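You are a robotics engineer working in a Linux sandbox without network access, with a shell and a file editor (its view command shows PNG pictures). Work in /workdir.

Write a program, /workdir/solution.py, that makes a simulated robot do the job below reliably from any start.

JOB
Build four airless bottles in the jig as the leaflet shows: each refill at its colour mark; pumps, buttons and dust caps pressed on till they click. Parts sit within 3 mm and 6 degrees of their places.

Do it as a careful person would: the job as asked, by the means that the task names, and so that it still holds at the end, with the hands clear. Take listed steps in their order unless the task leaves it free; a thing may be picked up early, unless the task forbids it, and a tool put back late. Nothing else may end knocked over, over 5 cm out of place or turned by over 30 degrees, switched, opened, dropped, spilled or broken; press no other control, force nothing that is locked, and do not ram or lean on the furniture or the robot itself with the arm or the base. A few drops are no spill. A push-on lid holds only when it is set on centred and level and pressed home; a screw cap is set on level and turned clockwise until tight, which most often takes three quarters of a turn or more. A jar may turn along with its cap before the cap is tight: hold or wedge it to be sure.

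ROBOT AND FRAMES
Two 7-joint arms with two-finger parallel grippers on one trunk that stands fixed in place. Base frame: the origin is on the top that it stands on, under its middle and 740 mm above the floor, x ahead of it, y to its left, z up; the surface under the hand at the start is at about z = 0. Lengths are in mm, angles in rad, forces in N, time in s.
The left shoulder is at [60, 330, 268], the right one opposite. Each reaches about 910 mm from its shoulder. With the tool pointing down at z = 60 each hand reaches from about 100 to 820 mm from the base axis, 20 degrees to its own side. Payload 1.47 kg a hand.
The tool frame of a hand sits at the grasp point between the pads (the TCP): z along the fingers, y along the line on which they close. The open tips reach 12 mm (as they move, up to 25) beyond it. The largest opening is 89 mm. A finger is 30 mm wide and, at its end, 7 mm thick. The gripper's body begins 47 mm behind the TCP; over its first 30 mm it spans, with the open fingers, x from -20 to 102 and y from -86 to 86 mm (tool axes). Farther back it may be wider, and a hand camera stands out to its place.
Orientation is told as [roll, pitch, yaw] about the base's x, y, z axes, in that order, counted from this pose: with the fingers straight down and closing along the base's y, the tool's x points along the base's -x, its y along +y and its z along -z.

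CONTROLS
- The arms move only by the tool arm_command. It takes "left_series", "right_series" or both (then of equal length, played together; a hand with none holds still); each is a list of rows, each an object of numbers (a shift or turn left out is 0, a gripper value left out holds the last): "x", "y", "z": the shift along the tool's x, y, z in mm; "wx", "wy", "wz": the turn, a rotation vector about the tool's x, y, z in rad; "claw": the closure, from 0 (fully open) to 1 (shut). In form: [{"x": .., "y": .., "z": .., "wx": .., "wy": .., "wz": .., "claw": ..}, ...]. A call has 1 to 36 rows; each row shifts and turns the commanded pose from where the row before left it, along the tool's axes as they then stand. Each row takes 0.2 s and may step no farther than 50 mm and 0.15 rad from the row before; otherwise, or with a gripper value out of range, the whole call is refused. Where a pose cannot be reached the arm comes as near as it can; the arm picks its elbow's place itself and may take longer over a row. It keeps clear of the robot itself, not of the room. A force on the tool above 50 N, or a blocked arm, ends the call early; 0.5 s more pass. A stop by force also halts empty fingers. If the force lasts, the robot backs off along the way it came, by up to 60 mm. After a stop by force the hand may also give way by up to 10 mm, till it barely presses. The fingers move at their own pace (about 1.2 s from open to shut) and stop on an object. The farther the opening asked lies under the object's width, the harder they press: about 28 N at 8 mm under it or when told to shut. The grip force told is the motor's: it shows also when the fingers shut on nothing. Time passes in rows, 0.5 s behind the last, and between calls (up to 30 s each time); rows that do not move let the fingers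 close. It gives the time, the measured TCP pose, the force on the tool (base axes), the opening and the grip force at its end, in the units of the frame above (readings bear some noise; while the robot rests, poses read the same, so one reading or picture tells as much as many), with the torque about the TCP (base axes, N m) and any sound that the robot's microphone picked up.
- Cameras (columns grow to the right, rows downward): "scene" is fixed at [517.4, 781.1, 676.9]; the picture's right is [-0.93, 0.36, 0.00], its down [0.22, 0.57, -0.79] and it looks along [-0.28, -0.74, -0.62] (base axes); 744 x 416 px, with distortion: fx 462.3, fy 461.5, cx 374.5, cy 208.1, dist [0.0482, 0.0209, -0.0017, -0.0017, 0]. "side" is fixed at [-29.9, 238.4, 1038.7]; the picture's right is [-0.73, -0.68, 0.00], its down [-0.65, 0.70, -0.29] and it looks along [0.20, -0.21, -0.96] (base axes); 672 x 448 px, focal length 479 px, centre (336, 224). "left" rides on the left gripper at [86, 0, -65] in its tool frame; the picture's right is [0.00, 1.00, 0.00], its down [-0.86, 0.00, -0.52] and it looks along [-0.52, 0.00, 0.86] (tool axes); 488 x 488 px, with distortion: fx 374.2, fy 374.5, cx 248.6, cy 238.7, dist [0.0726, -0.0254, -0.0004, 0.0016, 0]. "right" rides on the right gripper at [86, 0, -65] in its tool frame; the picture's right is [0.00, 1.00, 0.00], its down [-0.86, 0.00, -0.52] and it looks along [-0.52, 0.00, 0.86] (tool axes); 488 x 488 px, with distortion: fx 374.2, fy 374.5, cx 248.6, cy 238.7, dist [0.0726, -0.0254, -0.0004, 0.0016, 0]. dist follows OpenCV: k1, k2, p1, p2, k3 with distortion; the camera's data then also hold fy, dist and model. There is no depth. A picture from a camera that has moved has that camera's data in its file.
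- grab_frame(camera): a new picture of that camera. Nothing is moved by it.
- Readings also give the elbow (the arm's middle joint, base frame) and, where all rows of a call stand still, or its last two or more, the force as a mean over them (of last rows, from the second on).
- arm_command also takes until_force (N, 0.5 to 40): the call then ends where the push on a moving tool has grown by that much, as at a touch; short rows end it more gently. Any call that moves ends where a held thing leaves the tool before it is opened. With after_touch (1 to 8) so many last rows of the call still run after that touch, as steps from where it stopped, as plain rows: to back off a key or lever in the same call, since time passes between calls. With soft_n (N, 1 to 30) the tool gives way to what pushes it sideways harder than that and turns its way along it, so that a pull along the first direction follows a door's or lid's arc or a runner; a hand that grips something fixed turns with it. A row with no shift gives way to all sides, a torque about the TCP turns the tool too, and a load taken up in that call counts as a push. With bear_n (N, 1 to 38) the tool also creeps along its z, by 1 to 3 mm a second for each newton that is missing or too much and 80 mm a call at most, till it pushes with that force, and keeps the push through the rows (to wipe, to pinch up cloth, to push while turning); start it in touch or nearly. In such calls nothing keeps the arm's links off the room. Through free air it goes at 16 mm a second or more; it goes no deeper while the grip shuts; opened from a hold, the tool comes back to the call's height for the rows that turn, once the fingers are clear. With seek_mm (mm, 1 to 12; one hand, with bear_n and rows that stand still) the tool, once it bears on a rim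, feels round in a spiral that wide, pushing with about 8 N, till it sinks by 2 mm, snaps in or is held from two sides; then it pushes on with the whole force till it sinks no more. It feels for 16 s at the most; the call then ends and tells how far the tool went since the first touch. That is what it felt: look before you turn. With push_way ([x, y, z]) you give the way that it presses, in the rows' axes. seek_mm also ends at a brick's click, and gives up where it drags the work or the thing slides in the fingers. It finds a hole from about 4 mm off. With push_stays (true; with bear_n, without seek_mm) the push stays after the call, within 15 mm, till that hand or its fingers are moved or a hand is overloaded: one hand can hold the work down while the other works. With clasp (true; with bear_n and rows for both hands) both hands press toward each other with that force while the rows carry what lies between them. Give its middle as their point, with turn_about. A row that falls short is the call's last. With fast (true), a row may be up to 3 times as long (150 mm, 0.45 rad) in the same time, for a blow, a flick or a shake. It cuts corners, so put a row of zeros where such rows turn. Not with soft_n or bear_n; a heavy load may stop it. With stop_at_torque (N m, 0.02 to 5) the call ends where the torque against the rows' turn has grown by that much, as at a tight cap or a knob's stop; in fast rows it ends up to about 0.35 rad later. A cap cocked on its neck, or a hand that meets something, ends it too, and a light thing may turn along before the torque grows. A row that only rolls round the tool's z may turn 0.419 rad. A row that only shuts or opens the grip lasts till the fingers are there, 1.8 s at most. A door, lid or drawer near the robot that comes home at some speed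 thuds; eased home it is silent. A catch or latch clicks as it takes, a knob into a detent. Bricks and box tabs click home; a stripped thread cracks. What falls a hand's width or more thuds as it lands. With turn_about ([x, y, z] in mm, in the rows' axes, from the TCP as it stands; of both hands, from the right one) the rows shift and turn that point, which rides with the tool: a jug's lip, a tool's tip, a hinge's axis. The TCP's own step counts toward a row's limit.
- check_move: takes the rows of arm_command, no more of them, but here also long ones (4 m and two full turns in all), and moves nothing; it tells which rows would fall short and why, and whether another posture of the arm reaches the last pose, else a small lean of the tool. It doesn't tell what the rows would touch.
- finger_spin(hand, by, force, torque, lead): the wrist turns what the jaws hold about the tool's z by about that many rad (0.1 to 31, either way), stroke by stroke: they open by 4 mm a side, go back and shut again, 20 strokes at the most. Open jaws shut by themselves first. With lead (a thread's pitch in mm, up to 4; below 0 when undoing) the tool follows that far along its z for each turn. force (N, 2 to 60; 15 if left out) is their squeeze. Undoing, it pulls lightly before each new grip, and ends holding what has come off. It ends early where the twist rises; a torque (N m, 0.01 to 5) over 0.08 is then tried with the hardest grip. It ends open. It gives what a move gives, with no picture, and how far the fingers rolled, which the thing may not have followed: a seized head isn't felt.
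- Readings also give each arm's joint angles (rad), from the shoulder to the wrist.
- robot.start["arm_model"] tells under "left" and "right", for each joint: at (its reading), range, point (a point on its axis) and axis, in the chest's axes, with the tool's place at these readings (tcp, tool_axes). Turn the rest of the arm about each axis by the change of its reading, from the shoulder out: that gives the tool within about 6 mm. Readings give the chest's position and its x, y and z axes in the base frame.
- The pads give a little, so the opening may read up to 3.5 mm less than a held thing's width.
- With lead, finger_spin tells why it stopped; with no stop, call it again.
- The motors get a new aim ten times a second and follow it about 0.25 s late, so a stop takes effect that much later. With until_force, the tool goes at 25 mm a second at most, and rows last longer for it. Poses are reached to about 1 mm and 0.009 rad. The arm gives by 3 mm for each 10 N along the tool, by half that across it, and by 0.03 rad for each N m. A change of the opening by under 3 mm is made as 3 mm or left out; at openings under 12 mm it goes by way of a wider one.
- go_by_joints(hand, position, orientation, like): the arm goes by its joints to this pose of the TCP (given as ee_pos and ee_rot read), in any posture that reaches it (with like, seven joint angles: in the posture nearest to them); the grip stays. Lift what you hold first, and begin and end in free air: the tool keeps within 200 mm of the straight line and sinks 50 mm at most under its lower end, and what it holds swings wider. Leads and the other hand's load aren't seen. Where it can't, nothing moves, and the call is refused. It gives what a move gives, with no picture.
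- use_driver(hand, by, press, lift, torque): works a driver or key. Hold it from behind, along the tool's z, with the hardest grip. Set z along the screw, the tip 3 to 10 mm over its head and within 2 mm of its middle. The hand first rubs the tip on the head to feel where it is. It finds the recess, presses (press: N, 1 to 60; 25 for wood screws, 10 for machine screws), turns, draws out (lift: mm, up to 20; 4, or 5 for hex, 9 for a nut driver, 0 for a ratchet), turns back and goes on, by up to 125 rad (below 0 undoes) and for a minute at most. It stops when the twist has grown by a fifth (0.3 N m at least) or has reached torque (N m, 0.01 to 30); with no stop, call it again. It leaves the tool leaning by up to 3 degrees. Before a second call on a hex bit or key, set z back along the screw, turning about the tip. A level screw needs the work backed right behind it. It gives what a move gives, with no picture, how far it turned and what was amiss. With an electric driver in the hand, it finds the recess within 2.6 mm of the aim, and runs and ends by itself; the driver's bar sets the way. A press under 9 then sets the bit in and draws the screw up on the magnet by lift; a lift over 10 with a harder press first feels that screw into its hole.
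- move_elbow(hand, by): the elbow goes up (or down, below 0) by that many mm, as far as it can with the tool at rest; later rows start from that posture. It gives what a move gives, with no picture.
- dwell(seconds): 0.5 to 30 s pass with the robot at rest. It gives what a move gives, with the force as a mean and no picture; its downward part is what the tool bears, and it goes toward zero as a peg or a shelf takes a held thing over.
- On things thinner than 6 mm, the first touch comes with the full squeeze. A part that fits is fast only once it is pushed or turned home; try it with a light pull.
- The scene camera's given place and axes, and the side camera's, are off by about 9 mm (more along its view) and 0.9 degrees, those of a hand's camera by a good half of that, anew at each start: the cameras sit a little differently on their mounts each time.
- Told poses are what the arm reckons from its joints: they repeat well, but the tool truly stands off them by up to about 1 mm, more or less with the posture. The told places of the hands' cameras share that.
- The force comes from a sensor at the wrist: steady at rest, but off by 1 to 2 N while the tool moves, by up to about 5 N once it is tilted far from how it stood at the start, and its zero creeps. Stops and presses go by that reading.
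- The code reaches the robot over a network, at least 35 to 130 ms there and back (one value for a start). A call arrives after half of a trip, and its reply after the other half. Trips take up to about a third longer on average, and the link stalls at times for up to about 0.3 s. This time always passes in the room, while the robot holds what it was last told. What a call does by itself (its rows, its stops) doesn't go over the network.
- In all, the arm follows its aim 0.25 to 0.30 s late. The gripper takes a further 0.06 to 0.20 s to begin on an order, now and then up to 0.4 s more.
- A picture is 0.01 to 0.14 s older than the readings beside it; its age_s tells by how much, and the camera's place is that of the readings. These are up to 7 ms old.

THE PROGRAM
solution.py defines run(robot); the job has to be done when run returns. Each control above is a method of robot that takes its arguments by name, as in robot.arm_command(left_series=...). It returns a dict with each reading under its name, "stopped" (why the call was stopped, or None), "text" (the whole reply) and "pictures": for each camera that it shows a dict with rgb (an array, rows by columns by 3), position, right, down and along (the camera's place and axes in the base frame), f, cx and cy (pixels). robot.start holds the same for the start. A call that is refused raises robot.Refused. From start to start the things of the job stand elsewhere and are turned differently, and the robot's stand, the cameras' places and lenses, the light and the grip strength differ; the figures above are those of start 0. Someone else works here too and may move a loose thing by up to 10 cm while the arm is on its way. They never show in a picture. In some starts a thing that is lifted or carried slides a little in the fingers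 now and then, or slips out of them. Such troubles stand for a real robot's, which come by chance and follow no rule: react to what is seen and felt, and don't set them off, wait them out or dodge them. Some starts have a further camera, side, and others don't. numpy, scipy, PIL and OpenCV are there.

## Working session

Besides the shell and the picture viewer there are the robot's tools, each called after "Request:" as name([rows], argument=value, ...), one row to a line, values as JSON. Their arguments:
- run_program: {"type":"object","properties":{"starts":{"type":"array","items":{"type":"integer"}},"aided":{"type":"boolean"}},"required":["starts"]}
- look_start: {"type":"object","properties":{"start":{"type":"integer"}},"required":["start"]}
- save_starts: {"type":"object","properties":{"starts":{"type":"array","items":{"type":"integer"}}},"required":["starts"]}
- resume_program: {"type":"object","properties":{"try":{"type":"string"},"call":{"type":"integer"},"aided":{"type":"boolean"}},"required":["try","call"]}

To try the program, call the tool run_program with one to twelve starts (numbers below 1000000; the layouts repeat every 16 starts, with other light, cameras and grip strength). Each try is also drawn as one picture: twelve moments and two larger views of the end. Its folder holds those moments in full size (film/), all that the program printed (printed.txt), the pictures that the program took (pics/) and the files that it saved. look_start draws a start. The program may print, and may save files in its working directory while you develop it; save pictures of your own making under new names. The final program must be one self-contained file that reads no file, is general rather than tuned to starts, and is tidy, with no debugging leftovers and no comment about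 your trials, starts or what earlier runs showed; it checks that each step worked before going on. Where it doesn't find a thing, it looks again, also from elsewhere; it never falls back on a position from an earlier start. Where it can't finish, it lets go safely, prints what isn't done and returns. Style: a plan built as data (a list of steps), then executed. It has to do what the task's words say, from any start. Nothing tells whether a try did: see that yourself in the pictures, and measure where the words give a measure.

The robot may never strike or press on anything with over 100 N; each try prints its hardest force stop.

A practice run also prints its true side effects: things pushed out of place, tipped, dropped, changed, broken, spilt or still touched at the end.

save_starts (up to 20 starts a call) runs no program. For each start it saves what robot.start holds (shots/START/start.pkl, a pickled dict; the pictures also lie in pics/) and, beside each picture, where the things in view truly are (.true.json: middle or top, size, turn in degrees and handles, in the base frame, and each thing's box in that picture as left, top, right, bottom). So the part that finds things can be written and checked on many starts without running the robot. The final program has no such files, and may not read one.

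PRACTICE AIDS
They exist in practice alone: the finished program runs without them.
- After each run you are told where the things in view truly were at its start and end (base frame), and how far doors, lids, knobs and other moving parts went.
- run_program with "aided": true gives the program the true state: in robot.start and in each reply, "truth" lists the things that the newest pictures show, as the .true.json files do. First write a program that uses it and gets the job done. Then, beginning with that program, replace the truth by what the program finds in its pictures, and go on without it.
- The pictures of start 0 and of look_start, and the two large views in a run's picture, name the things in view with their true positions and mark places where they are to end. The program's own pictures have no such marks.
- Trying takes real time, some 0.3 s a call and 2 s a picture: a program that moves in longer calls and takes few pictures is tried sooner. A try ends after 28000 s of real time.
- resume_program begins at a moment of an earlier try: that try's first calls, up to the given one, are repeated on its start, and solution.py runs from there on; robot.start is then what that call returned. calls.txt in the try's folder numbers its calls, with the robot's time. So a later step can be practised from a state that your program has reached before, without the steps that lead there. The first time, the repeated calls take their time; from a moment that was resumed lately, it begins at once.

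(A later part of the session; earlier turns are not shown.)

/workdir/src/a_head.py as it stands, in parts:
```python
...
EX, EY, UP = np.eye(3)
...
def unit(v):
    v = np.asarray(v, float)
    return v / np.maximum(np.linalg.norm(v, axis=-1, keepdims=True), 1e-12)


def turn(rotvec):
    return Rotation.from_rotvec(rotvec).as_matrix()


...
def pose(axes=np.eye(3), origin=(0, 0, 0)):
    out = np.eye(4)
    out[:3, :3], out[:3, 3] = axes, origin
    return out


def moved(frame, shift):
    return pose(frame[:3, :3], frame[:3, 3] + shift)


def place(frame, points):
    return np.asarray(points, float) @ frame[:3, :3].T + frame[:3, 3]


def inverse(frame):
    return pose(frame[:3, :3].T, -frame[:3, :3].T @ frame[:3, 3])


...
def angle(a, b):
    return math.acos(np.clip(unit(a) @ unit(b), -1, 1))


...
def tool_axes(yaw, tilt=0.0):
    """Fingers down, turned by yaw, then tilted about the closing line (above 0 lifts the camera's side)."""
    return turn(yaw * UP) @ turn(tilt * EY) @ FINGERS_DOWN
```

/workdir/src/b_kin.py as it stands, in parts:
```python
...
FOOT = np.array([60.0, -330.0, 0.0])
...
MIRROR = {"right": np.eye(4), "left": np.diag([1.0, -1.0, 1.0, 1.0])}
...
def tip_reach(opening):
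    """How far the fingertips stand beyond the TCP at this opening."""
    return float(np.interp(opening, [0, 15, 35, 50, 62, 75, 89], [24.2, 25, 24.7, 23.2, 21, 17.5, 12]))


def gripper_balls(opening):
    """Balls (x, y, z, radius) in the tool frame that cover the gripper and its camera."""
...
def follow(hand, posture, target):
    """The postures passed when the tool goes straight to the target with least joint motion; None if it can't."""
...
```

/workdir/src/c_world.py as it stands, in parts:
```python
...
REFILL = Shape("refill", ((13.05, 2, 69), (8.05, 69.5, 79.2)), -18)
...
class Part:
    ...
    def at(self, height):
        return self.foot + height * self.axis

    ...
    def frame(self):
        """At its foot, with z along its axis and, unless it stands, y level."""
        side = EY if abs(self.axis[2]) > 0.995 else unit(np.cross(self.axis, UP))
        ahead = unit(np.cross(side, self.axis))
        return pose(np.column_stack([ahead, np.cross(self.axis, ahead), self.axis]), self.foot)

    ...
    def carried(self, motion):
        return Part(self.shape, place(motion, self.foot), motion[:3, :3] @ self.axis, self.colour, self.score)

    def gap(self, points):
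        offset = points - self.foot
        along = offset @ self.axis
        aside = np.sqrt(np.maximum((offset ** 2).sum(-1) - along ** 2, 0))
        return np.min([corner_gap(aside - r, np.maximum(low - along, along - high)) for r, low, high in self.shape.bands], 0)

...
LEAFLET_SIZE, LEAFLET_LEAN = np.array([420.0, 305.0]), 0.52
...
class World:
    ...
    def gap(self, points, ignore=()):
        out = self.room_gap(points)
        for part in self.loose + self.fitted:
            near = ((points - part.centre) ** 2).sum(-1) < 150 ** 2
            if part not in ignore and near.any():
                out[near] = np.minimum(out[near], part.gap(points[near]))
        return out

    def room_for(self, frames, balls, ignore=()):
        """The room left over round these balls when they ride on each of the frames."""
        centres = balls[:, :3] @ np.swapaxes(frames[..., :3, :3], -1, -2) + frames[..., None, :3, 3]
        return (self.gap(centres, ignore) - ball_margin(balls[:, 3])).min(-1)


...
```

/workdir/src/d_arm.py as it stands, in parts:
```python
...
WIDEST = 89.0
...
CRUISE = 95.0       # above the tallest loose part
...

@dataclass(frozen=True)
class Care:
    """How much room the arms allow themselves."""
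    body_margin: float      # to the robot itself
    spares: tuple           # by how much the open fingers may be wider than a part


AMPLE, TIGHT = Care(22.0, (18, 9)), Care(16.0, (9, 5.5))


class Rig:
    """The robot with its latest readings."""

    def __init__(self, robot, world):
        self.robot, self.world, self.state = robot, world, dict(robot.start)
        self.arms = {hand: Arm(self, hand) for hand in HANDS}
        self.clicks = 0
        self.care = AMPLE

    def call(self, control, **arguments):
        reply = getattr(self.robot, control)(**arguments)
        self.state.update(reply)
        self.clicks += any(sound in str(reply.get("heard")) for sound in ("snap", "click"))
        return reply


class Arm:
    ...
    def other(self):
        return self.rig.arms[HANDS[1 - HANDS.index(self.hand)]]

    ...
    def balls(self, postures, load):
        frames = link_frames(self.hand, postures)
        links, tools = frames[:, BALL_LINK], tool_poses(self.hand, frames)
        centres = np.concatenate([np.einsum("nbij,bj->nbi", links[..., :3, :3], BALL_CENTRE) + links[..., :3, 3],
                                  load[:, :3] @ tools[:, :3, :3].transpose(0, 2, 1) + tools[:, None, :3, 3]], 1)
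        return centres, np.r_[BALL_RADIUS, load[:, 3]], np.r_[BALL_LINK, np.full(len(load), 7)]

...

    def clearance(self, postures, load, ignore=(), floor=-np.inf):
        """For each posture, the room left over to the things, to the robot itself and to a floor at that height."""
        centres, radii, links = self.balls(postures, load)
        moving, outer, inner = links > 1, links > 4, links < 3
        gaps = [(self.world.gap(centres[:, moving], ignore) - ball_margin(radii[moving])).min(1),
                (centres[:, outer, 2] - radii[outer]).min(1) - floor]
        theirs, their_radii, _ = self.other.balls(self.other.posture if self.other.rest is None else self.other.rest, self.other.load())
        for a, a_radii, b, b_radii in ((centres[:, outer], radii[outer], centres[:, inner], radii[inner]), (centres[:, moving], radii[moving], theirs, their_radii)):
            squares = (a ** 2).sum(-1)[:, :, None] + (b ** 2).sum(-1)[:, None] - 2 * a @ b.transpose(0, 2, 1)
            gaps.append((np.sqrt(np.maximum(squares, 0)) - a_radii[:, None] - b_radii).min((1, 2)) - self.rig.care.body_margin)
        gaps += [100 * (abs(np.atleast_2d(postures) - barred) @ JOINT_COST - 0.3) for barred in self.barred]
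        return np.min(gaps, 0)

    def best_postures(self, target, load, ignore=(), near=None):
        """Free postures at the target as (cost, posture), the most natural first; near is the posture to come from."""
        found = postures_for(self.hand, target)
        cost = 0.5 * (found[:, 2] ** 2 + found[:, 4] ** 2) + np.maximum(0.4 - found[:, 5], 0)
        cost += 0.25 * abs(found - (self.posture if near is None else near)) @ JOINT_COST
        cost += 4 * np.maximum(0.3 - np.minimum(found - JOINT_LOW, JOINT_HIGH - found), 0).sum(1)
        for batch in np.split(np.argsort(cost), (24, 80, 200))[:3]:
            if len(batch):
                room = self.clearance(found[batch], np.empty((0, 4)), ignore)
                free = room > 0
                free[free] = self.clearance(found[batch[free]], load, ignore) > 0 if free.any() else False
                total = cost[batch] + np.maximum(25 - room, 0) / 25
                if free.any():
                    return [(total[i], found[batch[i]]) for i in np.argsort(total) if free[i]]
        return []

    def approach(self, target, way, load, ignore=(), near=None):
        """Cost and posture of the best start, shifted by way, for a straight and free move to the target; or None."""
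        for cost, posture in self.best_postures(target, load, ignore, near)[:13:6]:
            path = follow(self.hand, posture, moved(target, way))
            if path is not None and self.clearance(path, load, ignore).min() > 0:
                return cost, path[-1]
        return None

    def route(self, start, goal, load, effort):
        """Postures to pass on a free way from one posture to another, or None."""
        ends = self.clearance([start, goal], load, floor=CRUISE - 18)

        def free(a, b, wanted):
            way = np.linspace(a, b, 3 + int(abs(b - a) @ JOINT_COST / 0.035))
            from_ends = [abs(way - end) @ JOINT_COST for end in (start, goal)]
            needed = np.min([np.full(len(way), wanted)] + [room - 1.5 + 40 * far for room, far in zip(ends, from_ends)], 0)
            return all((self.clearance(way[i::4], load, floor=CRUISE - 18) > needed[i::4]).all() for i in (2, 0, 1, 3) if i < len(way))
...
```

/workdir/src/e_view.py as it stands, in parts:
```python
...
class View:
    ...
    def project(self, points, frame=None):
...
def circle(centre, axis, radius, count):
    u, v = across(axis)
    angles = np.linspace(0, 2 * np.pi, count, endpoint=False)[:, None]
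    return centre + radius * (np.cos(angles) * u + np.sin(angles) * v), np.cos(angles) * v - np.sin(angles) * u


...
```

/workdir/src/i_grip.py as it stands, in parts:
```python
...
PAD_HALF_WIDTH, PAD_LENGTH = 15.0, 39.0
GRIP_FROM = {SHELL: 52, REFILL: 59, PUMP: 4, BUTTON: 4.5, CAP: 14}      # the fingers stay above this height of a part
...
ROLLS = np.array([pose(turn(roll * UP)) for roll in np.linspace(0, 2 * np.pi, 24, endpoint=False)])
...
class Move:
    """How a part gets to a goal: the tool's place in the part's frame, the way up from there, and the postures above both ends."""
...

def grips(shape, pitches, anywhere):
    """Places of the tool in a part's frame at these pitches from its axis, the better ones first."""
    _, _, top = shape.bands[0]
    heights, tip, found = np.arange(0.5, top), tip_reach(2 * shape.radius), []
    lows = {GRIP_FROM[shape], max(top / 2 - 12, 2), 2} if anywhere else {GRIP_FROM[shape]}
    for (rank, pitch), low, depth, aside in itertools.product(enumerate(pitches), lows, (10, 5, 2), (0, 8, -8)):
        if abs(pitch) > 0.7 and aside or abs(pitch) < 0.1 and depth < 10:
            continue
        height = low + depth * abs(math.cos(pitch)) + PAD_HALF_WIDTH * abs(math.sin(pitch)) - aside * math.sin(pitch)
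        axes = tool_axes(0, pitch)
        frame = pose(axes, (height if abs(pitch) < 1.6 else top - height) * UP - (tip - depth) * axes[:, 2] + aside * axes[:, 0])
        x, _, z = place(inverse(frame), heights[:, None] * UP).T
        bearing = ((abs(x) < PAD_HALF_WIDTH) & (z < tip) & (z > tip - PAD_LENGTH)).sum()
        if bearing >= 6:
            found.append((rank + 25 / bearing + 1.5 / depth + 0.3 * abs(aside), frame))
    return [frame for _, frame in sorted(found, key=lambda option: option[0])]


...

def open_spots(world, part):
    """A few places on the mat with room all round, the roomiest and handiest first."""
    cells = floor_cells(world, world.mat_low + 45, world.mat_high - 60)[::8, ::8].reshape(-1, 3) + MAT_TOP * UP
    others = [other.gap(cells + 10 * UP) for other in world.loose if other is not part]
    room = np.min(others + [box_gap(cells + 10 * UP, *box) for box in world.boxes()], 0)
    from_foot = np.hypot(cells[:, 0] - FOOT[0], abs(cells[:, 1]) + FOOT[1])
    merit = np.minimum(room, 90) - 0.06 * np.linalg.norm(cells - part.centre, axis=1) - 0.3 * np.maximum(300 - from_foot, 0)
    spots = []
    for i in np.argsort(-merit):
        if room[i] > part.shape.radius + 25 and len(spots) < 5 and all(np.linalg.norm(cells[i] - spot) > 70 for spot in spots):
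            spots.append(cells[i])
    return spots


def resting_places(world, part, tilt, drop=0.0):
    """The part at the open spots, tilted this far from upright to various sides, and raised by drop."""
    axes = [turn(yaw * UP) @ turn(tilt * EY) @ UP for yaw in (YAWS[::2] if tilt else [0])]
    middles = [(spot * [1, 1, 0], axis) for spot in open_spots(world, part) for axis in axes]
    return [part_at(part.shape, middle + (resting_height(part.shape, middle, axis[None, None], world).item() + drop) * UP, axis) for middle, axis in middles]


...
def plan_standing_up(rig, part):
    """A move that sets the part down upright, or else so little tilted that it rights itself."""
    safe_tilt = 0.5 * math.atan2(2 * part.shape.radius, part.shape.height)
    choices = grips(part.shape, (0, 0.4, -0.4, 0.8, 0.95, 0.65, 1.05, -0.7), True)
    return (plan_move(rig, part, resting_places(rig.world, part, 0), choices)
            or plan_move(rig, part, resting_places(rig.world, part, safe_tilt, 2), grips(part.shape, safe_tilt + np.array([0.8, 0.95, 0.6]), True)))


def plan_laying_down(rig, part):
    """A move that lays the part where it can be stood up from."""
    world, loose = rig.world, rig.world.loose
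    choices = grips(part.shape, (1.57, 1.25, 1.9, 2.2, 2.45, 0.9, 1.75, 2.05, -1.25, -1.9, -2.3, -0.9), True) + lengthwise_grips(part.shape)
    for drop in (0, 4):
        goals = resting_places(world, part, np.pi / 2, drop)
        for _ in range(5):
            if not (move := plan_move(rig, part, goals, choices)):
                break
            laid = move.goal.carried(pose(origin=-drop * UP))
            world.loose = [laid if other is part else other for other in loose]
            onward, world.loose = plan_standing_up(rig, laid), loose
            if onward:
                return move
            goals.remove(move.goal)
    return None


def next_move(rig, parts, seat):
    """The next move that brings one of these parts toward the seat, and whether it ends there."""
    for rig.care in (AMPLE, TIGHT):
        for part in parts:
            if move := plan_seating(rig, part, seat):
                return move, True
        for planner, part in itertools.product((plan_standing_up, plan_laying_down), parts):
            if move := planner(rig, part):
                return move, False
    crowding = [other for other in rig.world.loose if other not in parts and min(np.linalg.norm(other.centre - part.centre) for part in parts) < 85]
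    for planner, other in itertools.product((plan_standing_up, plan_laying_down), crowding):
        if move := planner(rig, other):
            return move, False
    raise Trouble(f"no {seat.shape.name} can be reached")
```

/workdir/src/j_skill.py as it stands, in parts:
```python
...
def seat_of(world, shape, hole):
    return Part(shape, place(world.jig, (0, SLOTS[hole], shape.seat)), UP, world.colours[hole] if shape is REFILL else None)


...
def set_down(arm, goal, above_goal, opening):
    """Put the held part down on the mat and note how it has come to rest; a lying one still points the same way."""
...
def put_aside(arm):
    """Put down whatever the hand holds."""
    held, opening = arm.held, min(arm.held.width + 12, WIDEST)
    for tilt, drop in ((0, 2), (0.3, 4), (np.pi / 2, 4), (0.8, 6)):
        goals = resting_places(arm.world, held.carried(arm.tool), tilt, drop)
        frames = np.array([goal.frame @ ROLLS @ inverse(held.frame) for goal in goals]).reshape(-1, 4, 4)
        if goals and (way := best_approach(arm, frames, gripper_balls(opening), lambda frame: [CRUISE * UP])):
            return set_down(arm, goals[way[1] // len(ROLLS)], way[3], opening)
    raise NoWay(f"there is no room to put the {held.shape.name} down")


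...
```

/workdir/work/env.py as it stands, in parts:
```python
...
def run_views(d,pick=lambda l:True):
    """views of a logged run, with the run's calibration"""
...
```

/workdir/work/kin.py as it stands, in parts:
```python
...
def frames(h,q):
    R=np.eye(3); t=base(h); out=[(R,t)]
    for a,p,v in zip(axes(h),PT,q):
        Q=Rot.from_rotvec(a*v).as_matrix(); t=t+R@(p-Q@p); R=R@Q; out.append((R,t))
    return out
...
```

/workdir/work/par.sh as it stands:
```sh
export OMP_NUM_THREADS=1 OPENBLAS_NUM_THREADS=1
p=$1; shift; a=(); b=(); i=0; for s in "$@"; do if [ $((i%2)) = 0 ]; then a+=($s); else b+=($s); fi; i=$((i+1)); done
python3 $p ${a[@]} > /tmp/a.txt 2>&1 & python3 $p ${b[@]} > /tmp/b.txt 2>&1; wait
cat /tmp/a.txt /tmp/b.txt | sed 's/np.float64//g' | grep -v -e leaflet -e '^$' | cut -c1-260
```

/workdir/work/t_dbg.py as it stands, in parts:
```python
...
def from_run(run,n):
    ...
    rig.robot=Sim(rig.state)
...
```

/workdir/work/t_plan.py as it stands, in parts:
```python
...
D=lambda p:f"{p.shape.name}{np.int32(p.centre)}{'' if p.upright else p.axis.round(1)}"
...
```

```bash
cd /workdir && cp -r src snap/src_c6a && grep -n "ignore" src/*.py | grep -v c_world | cut -c1-150; python3 - <<'E'
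import re
p='/workdir/src/d_arm.py'; s=open(p).read()
old=s[s.index("    def approach(self"):s.index("    def route(self")]
new='''    def approach(self, target, ways, load, near=None):
        """The best straight and free move to the target from one of these shifts: (cost, shift, posture at its start) or None."""
        for way, (cost, posture) in itertools.product(ways, self.best_postures(target, load, near)[:13:6]):
            path = follow(self.hand, posture, moved(target, way))
            if path is not None and self.clearance(path, load).min() > 0:
                return cost, way, path[-1]
        return None

'''
s=s.replace(old,new)
s=s.replace("def clearance(self, postures, load, ignore=(), floor=-np.inf):","def clearance(self, postures, load, floor=-np.inf):")
s=s.replace("self.world.gap(centres[:, moving], ignore)","self.world.gap(centres[:, moving])")
s=s.replace("def best_postures(self, target, load, ignore=(), near=None):","def best_postures(self, target, load, near=None):")
s=s.replace("np.empty((0, 4)), ignore)","np.empty((0, 4)))").replace("self.clearance(found[batch[free]], load, ignore)","self.clearance(found[batch[free]], load)")
old=s[s.index("@dataclass(frozen=True)\nclass Care"):s.index("class Rig:")]
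new='''@dataclass(frozen=True)
class Care:
    """How much room the arms allow themselves."""
    body_margin: float      # to the robot itself
    spares: tuple           # by how much the open fingers may be wider than a part
    by_corners: bool        # whether a part may be taken with the corners of the pads


AMPLE, NARROW, TIGHT = Care(22.0, (18, 9), False), Care(26.0, (9, 5.5), True), Care(17.0, (9, 5.5), True)


'''
s=s.replace(old,new); open(p,'w').write(s)

p='/workdir/src/i_grip.py'; s=open(p).read()
old=s[s.index("def grips("):s.index("def open_spots")]
new='''def bearing(shape, grip):
    """The length along which the pads touch a part with the tool at this place in its frame."""
    x, _, z = place(inverse(grip), np.arange(0.5, shape.bands[0][2])[:, None] * UP).T
    tip = tip_reach(2 * shape.radius)
    return ((abs(x) < PAD_HALF_WIDTH) & (z < tip) & (z > tip - PAD_LENGTH)).sum()


def grips(shape, pitches, anywhere):
    """Places of the tool in a part's frame at these pitches from its axis, the better ones first."""
    top, tip, found = shape.bands[0][2], tip_reach(2 * shape.radius), []
    lows = {GRIP_FROM[shape], max(top / 2 - 12, 2), 2} if anywhere else {GRIP_FROM[shape]}
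    for (rank, pitch), low, depth, aside in itertools.product(enumerate(pitches), lows, (10, 5, 2), (0, 8, -8)):
        if abs(pitch) > 0.7 and aside or abs(pitch) < 0.1 and depth < 10:
            continue
        height = low + depth * abs(math.cos(pitch)) + PAD_HALF_WIDTH * abs(math.sin(pitch)) - aside * math.sin(pitch)
        axes = tool_axes(0, pitch)
        grip = pose(axes, (height if abs(pitch) < 1.6 else top - height) * UP - (tip - depth) * axes[:, 2] + aside * axes[:, 0])
        if bearing(shape, grip) >= 6:
            found.append((rank + 25 / bearing(shape, grip) + 1.5 / depth + 0.3 * abs(aside), grip))
    return [grip for _, grip in sorted(found, key=lambda option: option[0])]


def corner_grips(shape):
    """Places of the tool in a part's frame at which only a corner of each pad reaches past its axis, the better ones first."""
    top, tip, found = shape.bands[0][2], tip_reach(2 * shape.radius), []
    for pitch, overlap, height in itertools.product(np.arange(-2.7, 2.8, 0.2), (9, 6, 3.5), np.linspace(2, top - 2, 2 + int(top // 10))):
        axes = tool_axes(0, pitch)
        corner = axes @ (math.copysign(PAD_HALF_WIDTH, math.sin(2 * pitch)), 0, tip)
        grip = pose(axes, height * UP - math.copysign(overlap, pitch) * EX - corner)
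        if abs(pitch) > 0.4 and bearing(shape, grip) >= 7:
            found.append((25 / bearing(shape, grip) + 6 / overlap + 0.5 * (pitch < 0), grip))
    return [grip for _, grip in sorted(found, key=lambda option: option[0])]


def lengthwise_grips(shape):
    """Places of the tool in a part's frame from which the fingers close on its two ends."""
    axes = [np.column_stack([-side * EY, side * UP, -EX]) for side in (1, -1)]
    return [pose(axis, shape.height / 2 * UP + (tip_reach(shape.height) - depth) * EX) for depth in (7, 4, 1) for axis in axes]


def ways_up(rig, part):
    """The shifts that lift the part clear of all else without scraping: straight up, then slanting ones."""
    rise = CRUISE + 10 - min(part.foot[2], part.at(part.shape.height)[2]) + part.shape.radius * (not part.upright)
    rims = np.vstack([circle(part.at(height), part.axis, radius, 12)[0] for radius, low, high in part.shape.bands for height in (low, (low + high) / 2, high)])
    ways = [rise * (UP + slant * turn(yaw * UP) @ EX) for slant in (0.4, 0.8) for yaw in np.arange(8) * np.pi / 4]
    gaps = [rig.world.gap(rims + np.linspace(0, 1, 25)[:, None, None] ** 2 * way, [part]) for way in ways]
    return [rise * UP] + [way for way, gap in zip(ways, gaps) if (gap > np.minimum(gap[0] - 1, 4)).all()]


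def best_approach(arm, frames, load, ways=(CRUISE * UP,), near=None):
    """Of these tool poses, the best that the arm can come to in a straight line: (index, cost, shift, posture at its start) or None."""
    room, options = arm.world.room_for(frames, load), []
    costs = 6 / (2 + np.clip(room, 0, 12)) + frames[:, 2, 2]
    for i in sorted(np.flatnonzero(room > 0), key=lambda i: costs[i] + 0.3 * arm.random.uniform())[:40]:
        outward = unit(UP - frames[i, :3, 2]) + 0.3 * unit((frames[i, :3, 3] - place(MIRROR[arm.hand], FOOT)) * [1, 1, 0])
        if found := arm.approach(frames[i], [ways[0], *sorted(ways[1:], key=lambda way: angle(way, outward))[:3]], load, near):
            options.append((i, costs[i] + found[0], *found[1:]))
        if len(options) == 8:
            break
    return min(options, key=lambda option: option[1], default=None)


def plan_move(rig, part, goals, choices):
    """The best way to bring the part to one of the goals with the first of these grips that allows it, or None; the failed ones are struck off."""
    ways = ways_up(rig, part)
    while choices and goals:
        for spare in rig.care.spares:
            if move := move_with(rig, part, goals, choices[0], spare, ways):
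                return move
        del choices[0]
    return None


def move_with(rig, part, goals, grip, spare, ways):
    """The best way to bring the part to one of the goals with this grip, turned about its axis as need be, or None."""
    picks = part.frame @ ROLLS @ grip
    width = part.carried(inverse(picks[0])).width
    opening = min(width + spare, WIDEST)
    load = gripper_balls(opening)
    picks = picks[(rig.world.room_for(picks, gripper_balls(width), [part]) > 0) & (rig.world.room_for(picks, load) > 0)]
    drops = np.concatenate([goal.frame @ ROLLS @ grip for goal in goals])
    if not len(picks) or rig.world.room_for(drops, load).max() <= 0:
        return None
    moves = []
    for arm in rig.arms.values():
        pick = best_approach(arm, picks, load, ways)
        if drop := pick and best_approach(arm, drops, load, near=pick[3]):
            cost = pick[1] + drop[1] + 0.7 * (abs(arm.other.posture - arm.other.rest).max() > 0.1)
            moves.append((cost, Move(arm, part, goals[drop[0] // len(ROLLS)], opening, inverse(part.frame) @ picks[pick[0]], *pick[2:], drop[3])))
    for _, move in sorted(moves, key=lambda option: option[0]):
        arm, laden = move.arm, np.vstack([gripper_balls(width), part.carried(inverse(part.frame @ move.at_pick)).balls()])
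        if arm.route(arm.posture, move.above_pick, arm.load(), 150) and arm.route(move.above_pick, move.above_goal, laden, 150):
            return move
    return None


'''
s=s.replace(old,new)
old=s[s.index("def plan_laying_down"):s.index("def next_move")]
new='''def plan_laying_down(rig, part):
    """A move that lays the part where it can be stood up from."""
    world, loose = rig.world, rig.world.loose
    for drop in (0, 4):
        goals = resting_places(world, part, np.pi / 2, drop)
        choices = grips(part.shape, (1.57, 1.25, 1.9, 2.2, 2.45, 0.9, 1.75, 2.05, -1.25, -1.9, -2.3, -0.9), True) + lengthwise_grips(part.shape)
        choices += corner_grips(part.shape) if rig.care.by_corners else []
        for _ in range(5):
            if not (move := plan_move(rig, part, goals, choices)):
                break
            laid = move.goal.carried(pose(origin=-drop * UP))
            world.loose = [laid if other is part else other for other in loose]
            onward, world.loose = plan_standing_up(rig, laid), loose
            if onward:
                return move
            goals.remove(move.goal)
    return None


'''
s=s.replace(old,new).replace("for rig.care in (AMPLE, TIGHT):","for rig.care in (AMPLE, NARROW, TIGHT):")
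open(p,'w').write(s)
p='/workdir/src/j_skill.py'; s=open(p).read()
s=s.replace("""(way := best_approach(arm, frames, gripper_balls(opening), lambda frame: [CRUISE * UP])):
            return set_down(arm, goals[way[1] // len(ROLLS)], way[3], opening)""","""(way := best_approach(arm, frames, gripper_balls(opening))):
            return set_down(arm, goals[way[0] // len(ROLLS)], way[3], opening)""")
open(p,'w').write(s)
E
cat > work/t_dbg4.py <<'E'
import sys; A=sys.argv[1:]; sys.argv=['x','none']
exec(open('/workdir/work/t_dbg.py').read())
def selfgap(a,q,load):
    c,r,l=a.balls(q,load); o,i=l>4,l<3
    d=np.linalg.norm(c[:,o,None]-c[:,None,i],axis=-1)-r[o][:,None]-r[i]; return d.min((1,2))
for n in map(int,A):
    W,rig=from_run('026_start29',n)
    p=[p for p in W.loose if p.colour=='green'][0]; t=time.time()
    m,f=next_move(rig,[p],seat_of(W,REFILL,2)); a=m.arm; T=p.frame@m.at_pick
    path=follow(a.hand,m.above_pick,T)
    print(n,D(p),rig.care,a.hand,'pitch',np.degrees(angle(m.at_pick[:3,2],-UP)).round(),'bearing',bearing(REFILL,m.at_pick),'open',m.opening,T[:3,3],T[:3,2],'lift',m.lift,selfgap(a,path,gripper_balls(m.opening)).round(),W.room_for(T,gripper_balls(m.opening)).round(1),round(time.time()-t))
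E
bash work/par.sh work/t_dbg4.py 234 387
```

```text
src/d_arm.py:99:    def clearance(self, postures, load, ignore=(), floor=-np.inf):
src/d_arm.py:103:        gaps = [(self.world.gap(centres[:, moving], ignore) - ball_margin(radii[moving])).min(1),
src/d_arm.py:112:    def best_postures(self, target, load, ignore=(), near=None):
src/d_arm.py:120:                room = self.clearance(found[batch], np.empty((0, 4)), ignore)
src/d_arm.py:122:                free[free] = self.clearance(found[batch[free]], load, ignore) > 0 if free.any() else False
src/d_arm.py:128:    def approach(self, target, way, load, ignore=(), near=None):
src/d_arm.py:130:        for cost, posture in self.best_postures(target, load, ignore, near)[:13:6]:
src/d_arm.py:132:            if path is not None and self.clearance(path, load, ignore).min() > 0:
234 refill[ 98 413  12][-1.  -0.1  0. ] Care(body_margin=26.0, spares=(9, 5.5), by_corners=True) left pitch 132.0 bearing 18 open 35.1 [132.09 415.27  32.48] [-0.67 -0.04 -0.75] lift [-29.72  29.72 105.08] [32. 34. 34. 33. 32. 30. 28. 27. 27. 27. 28.] 1.6 30
387 refill[ 98 413  13][-1.  -0.1  0. ] Care(body_margin=26.0, spares=(9, 5.5), by_corners=True) left pitch 132.0 bearing 18 open 35.1 [132.13 415.29  32.57] [-0.67 -0.04 -0.75] lift [-29.7   29.7  104.99] [32. 34. 34. 33. 32. 30. 28. 27. 27. 28. 28.] 1.6 31
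```

```bash
cd /workdir; python3 - <<'E'
import json,glob
d=json.load(open(sorted(glob.glob('/workdir/shots/4/pics/*scene.true.json'))[0]))
print(d.keys())
for k,v in d.items():
    if k!='things': print(k,str(v)[:1500])
for t in d['things']: print(t)
E
ls work/*.png | head -40
```

```text
dict_keys(['time_s', 'things'])
time_s 0.0
{'name': 'outer shell', 'centre': [207.0, 111.0, 47.0], 'size': [32.0, 32.0, 74.0], 'yaw': 131.0, 'tilt': 0, 'foot_top_z': [10.0, 84.0], 'box': [380, 162, 394, 190]}
{'name': 'serum refill', 'centre': [406.0, 364.0, 50.0], 'size': [26.0, 26.0, 80.0], 'yaw': -146.0, 'tilt': 0, 'foot_top_z': [10.0, 90.0], 'box': [504, 151, 522, 177]}
{'name': 'outer shell', 'centre': [431.0, 97.0, 47.0], 'size': [32.0, 32.0, 74.0], 'yaw': -60.0, 'tilt': 0, 'foot_top_z': [10.0, 84.0], 'box': [444, 222, 464, 249]}
{'name': 'serum refill', 'centre': [229.0, 441.0, 50.0], 'size': [26.0, 26.0, 80.0], 'yaw': -34.0, 'tilt': 0, 'foot_top_z': [10.0, 90.0], 'box': [468, 100, 483, 126]}
{'name': 'outer shell', 'centre': [385.0, 272.0, 47.0], 'size': [32.0, 32.0, 74.0], 'yaw': 118.0, 'tilt': 0, 'foot_top_z': [10.0, 84.0], 'box': [474, 167, 494, 194]}
{'name': 'serum refill', 'centre': [497.0, 395.0, 50.0], 'size': [26.0, 26.0, 80.0], 'yaw': 38.0, 'tilt': 0, 'foot_top_z': [10.0, 90.0], 'box': [540, 165, 561, 191]}
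{'name': 'outer shell', 'centre': [271.0, 306.0, 47.0], 'size': [32.0, 32.0, 74.0], 'yaw': 168.0, 'tilt': 0, 'foot_top_z': [10.0, 84.0], 'box': [448, 136, 465, 160]}
{'name': 'serum refill', 'centre': [343.0, 393.0, 50.0], 'size': [26.0, 26.0, 80.0], 'yaw': 44.0, 'tilt': 0, 'foot_top_z': [10.0, 90.0], 'box': [492, 142, 504, 157]}
{'name': 'airless pump', 'centre': [207.0, -228.0, 28.0], 'size': [32.0, 32.0, 36.0], 'yaw': 22.0, 'tilt': 0, 'foot_top_z': [10.0, 46.0], 'box': [272, 261, 289, 278]}
{'name': 'push button', 'centre': [208.0, -61.0, 19.0], 'size': [23.0, 23.0, 17.0], 'yaw': -55.0, 'tilt': 0, 'foot_top_z': [10.0, 27.0]}
{'name': 'dust cap', 'centre': [217.0, -299.0, 27.0], 'size': [32.0, 32.0, 33.0], 'yaw': 116.0, 'tilt': 0, 'foot_top_z': [10.0, 43.0], 'box': [246, 283, 266, 303]}
{'name': 'airless pump', 'centre': [453.0, 175.0, 28.0], 'size': [32.0, 32.0, 36.0], 'yaw': -157.0, 'tilt': 0, 'foot_top_z': [10.0, 46.0], 'box': [472, 219, 487, 235]}
{'name': 'push button', 'centre': [363.0, -282.0, 19.0], 'size': [23.0, 23.0, 17.0], 'yaw': -179.0, 'tilt': 0, 'foot_top_z': [10.0, 27.0], 'box': [301, 330, 314, 344]}
{'name': 'dust cap', 'centre': [364.0, -228.0, 27.0], 'size': [32.0, 32.0, 33.0], 'yaw': 28.0, 'tilt': 0, 'foot_top_z': [10.0, 43.0], 'box': [319, 308, 336, 328]}
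{'name': 'airless pump', 'centre': [380.0, 164.0, 28.0], 'size': [32.0, 32.0, 36.0], 'yaw': 7.0, 'tilt': 0, 'foot_top_z': [10.0, 46.0], 'box': [445, 203, 460, 219]}
{'name': 'push button', 'centre': [284.0, -115.0, 19.0], 'size': [23.0, 23.0, 17.0], 'yaw': -33.0, 'tilt': 0, 'foot_top_z': [10.0, 27.0]}
work/m.png
work/m2.png
work/scene0.png
work/scene1.png
work/scene2.png
work/scene3.png
```

```bash
cd /workdir && python3 - <<'E'
exec(open('/workdir/work/env.py').read())
# find logged views that show the leaflet best
best=[]
for d in ('024_start16','024_start17','024_start18','026_start20'):
    W,rig,V=run_views(d,lambda l:l['n']<140)
    sheet=W.leaflet@pose(turn(LEAFLET_LEAN*EY))
    for v in V:
        g=place(sheet,[(0,y,z) for y in np.linspace(-200,200,9) for z in np.linspace(10,290,7)])
        px=v.project(g); ok=((px>0)&(px<487)).all(1)&(((g-v.eye)@v.frame[:3,2])>0)
        dist=np.linalg.norm(g-v.eye,axis=1); cosv=abs((g-v.eye)@sheet[:3,0])/dist
        best.append(((ok*cosv/dist**2).sum(),v,sheet,ok,dist,cosv))
k=3
Y,Z=np.meshgrid(np.arange(210,-210,-1/k),np.arange(305,0,-1/k)); out=np.zeros(Y.shape+(3,)); q=np.zeros(Y.shape)
for s,v,sheet,*_ in sorted(best,key=lambda b:-b[0])[:8]:
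    g=place(sheet,np.stack([0*Y,Y,Z],-1).reshape(-1,3)); px=v.project(g).reshape(Y.shape+(2,)).astype(np.float32)
    dist=np.linalg.norm(g-v.eye,axis=1); w=(abs((g-v.eye)@sheet[:3,0])/dist**3*(((g-v.eye)@v.frame[:3,2])>0)).reshape(Y.shape)*((px>0)&(px<487)).all(-1)*(px[...,1]<330)
    im=cv2.remap(np.ascontiguousarray(v.rgb),px[...,0],px[...,1],cv2.INTER_CUBIC); m=w>q; out[m]=im[m]; q[m]=w[m]
cv2.imwrite('work/m.png',out.astype(np.uint8)[:,:,::-1])
E
```

```text
(no output)
```

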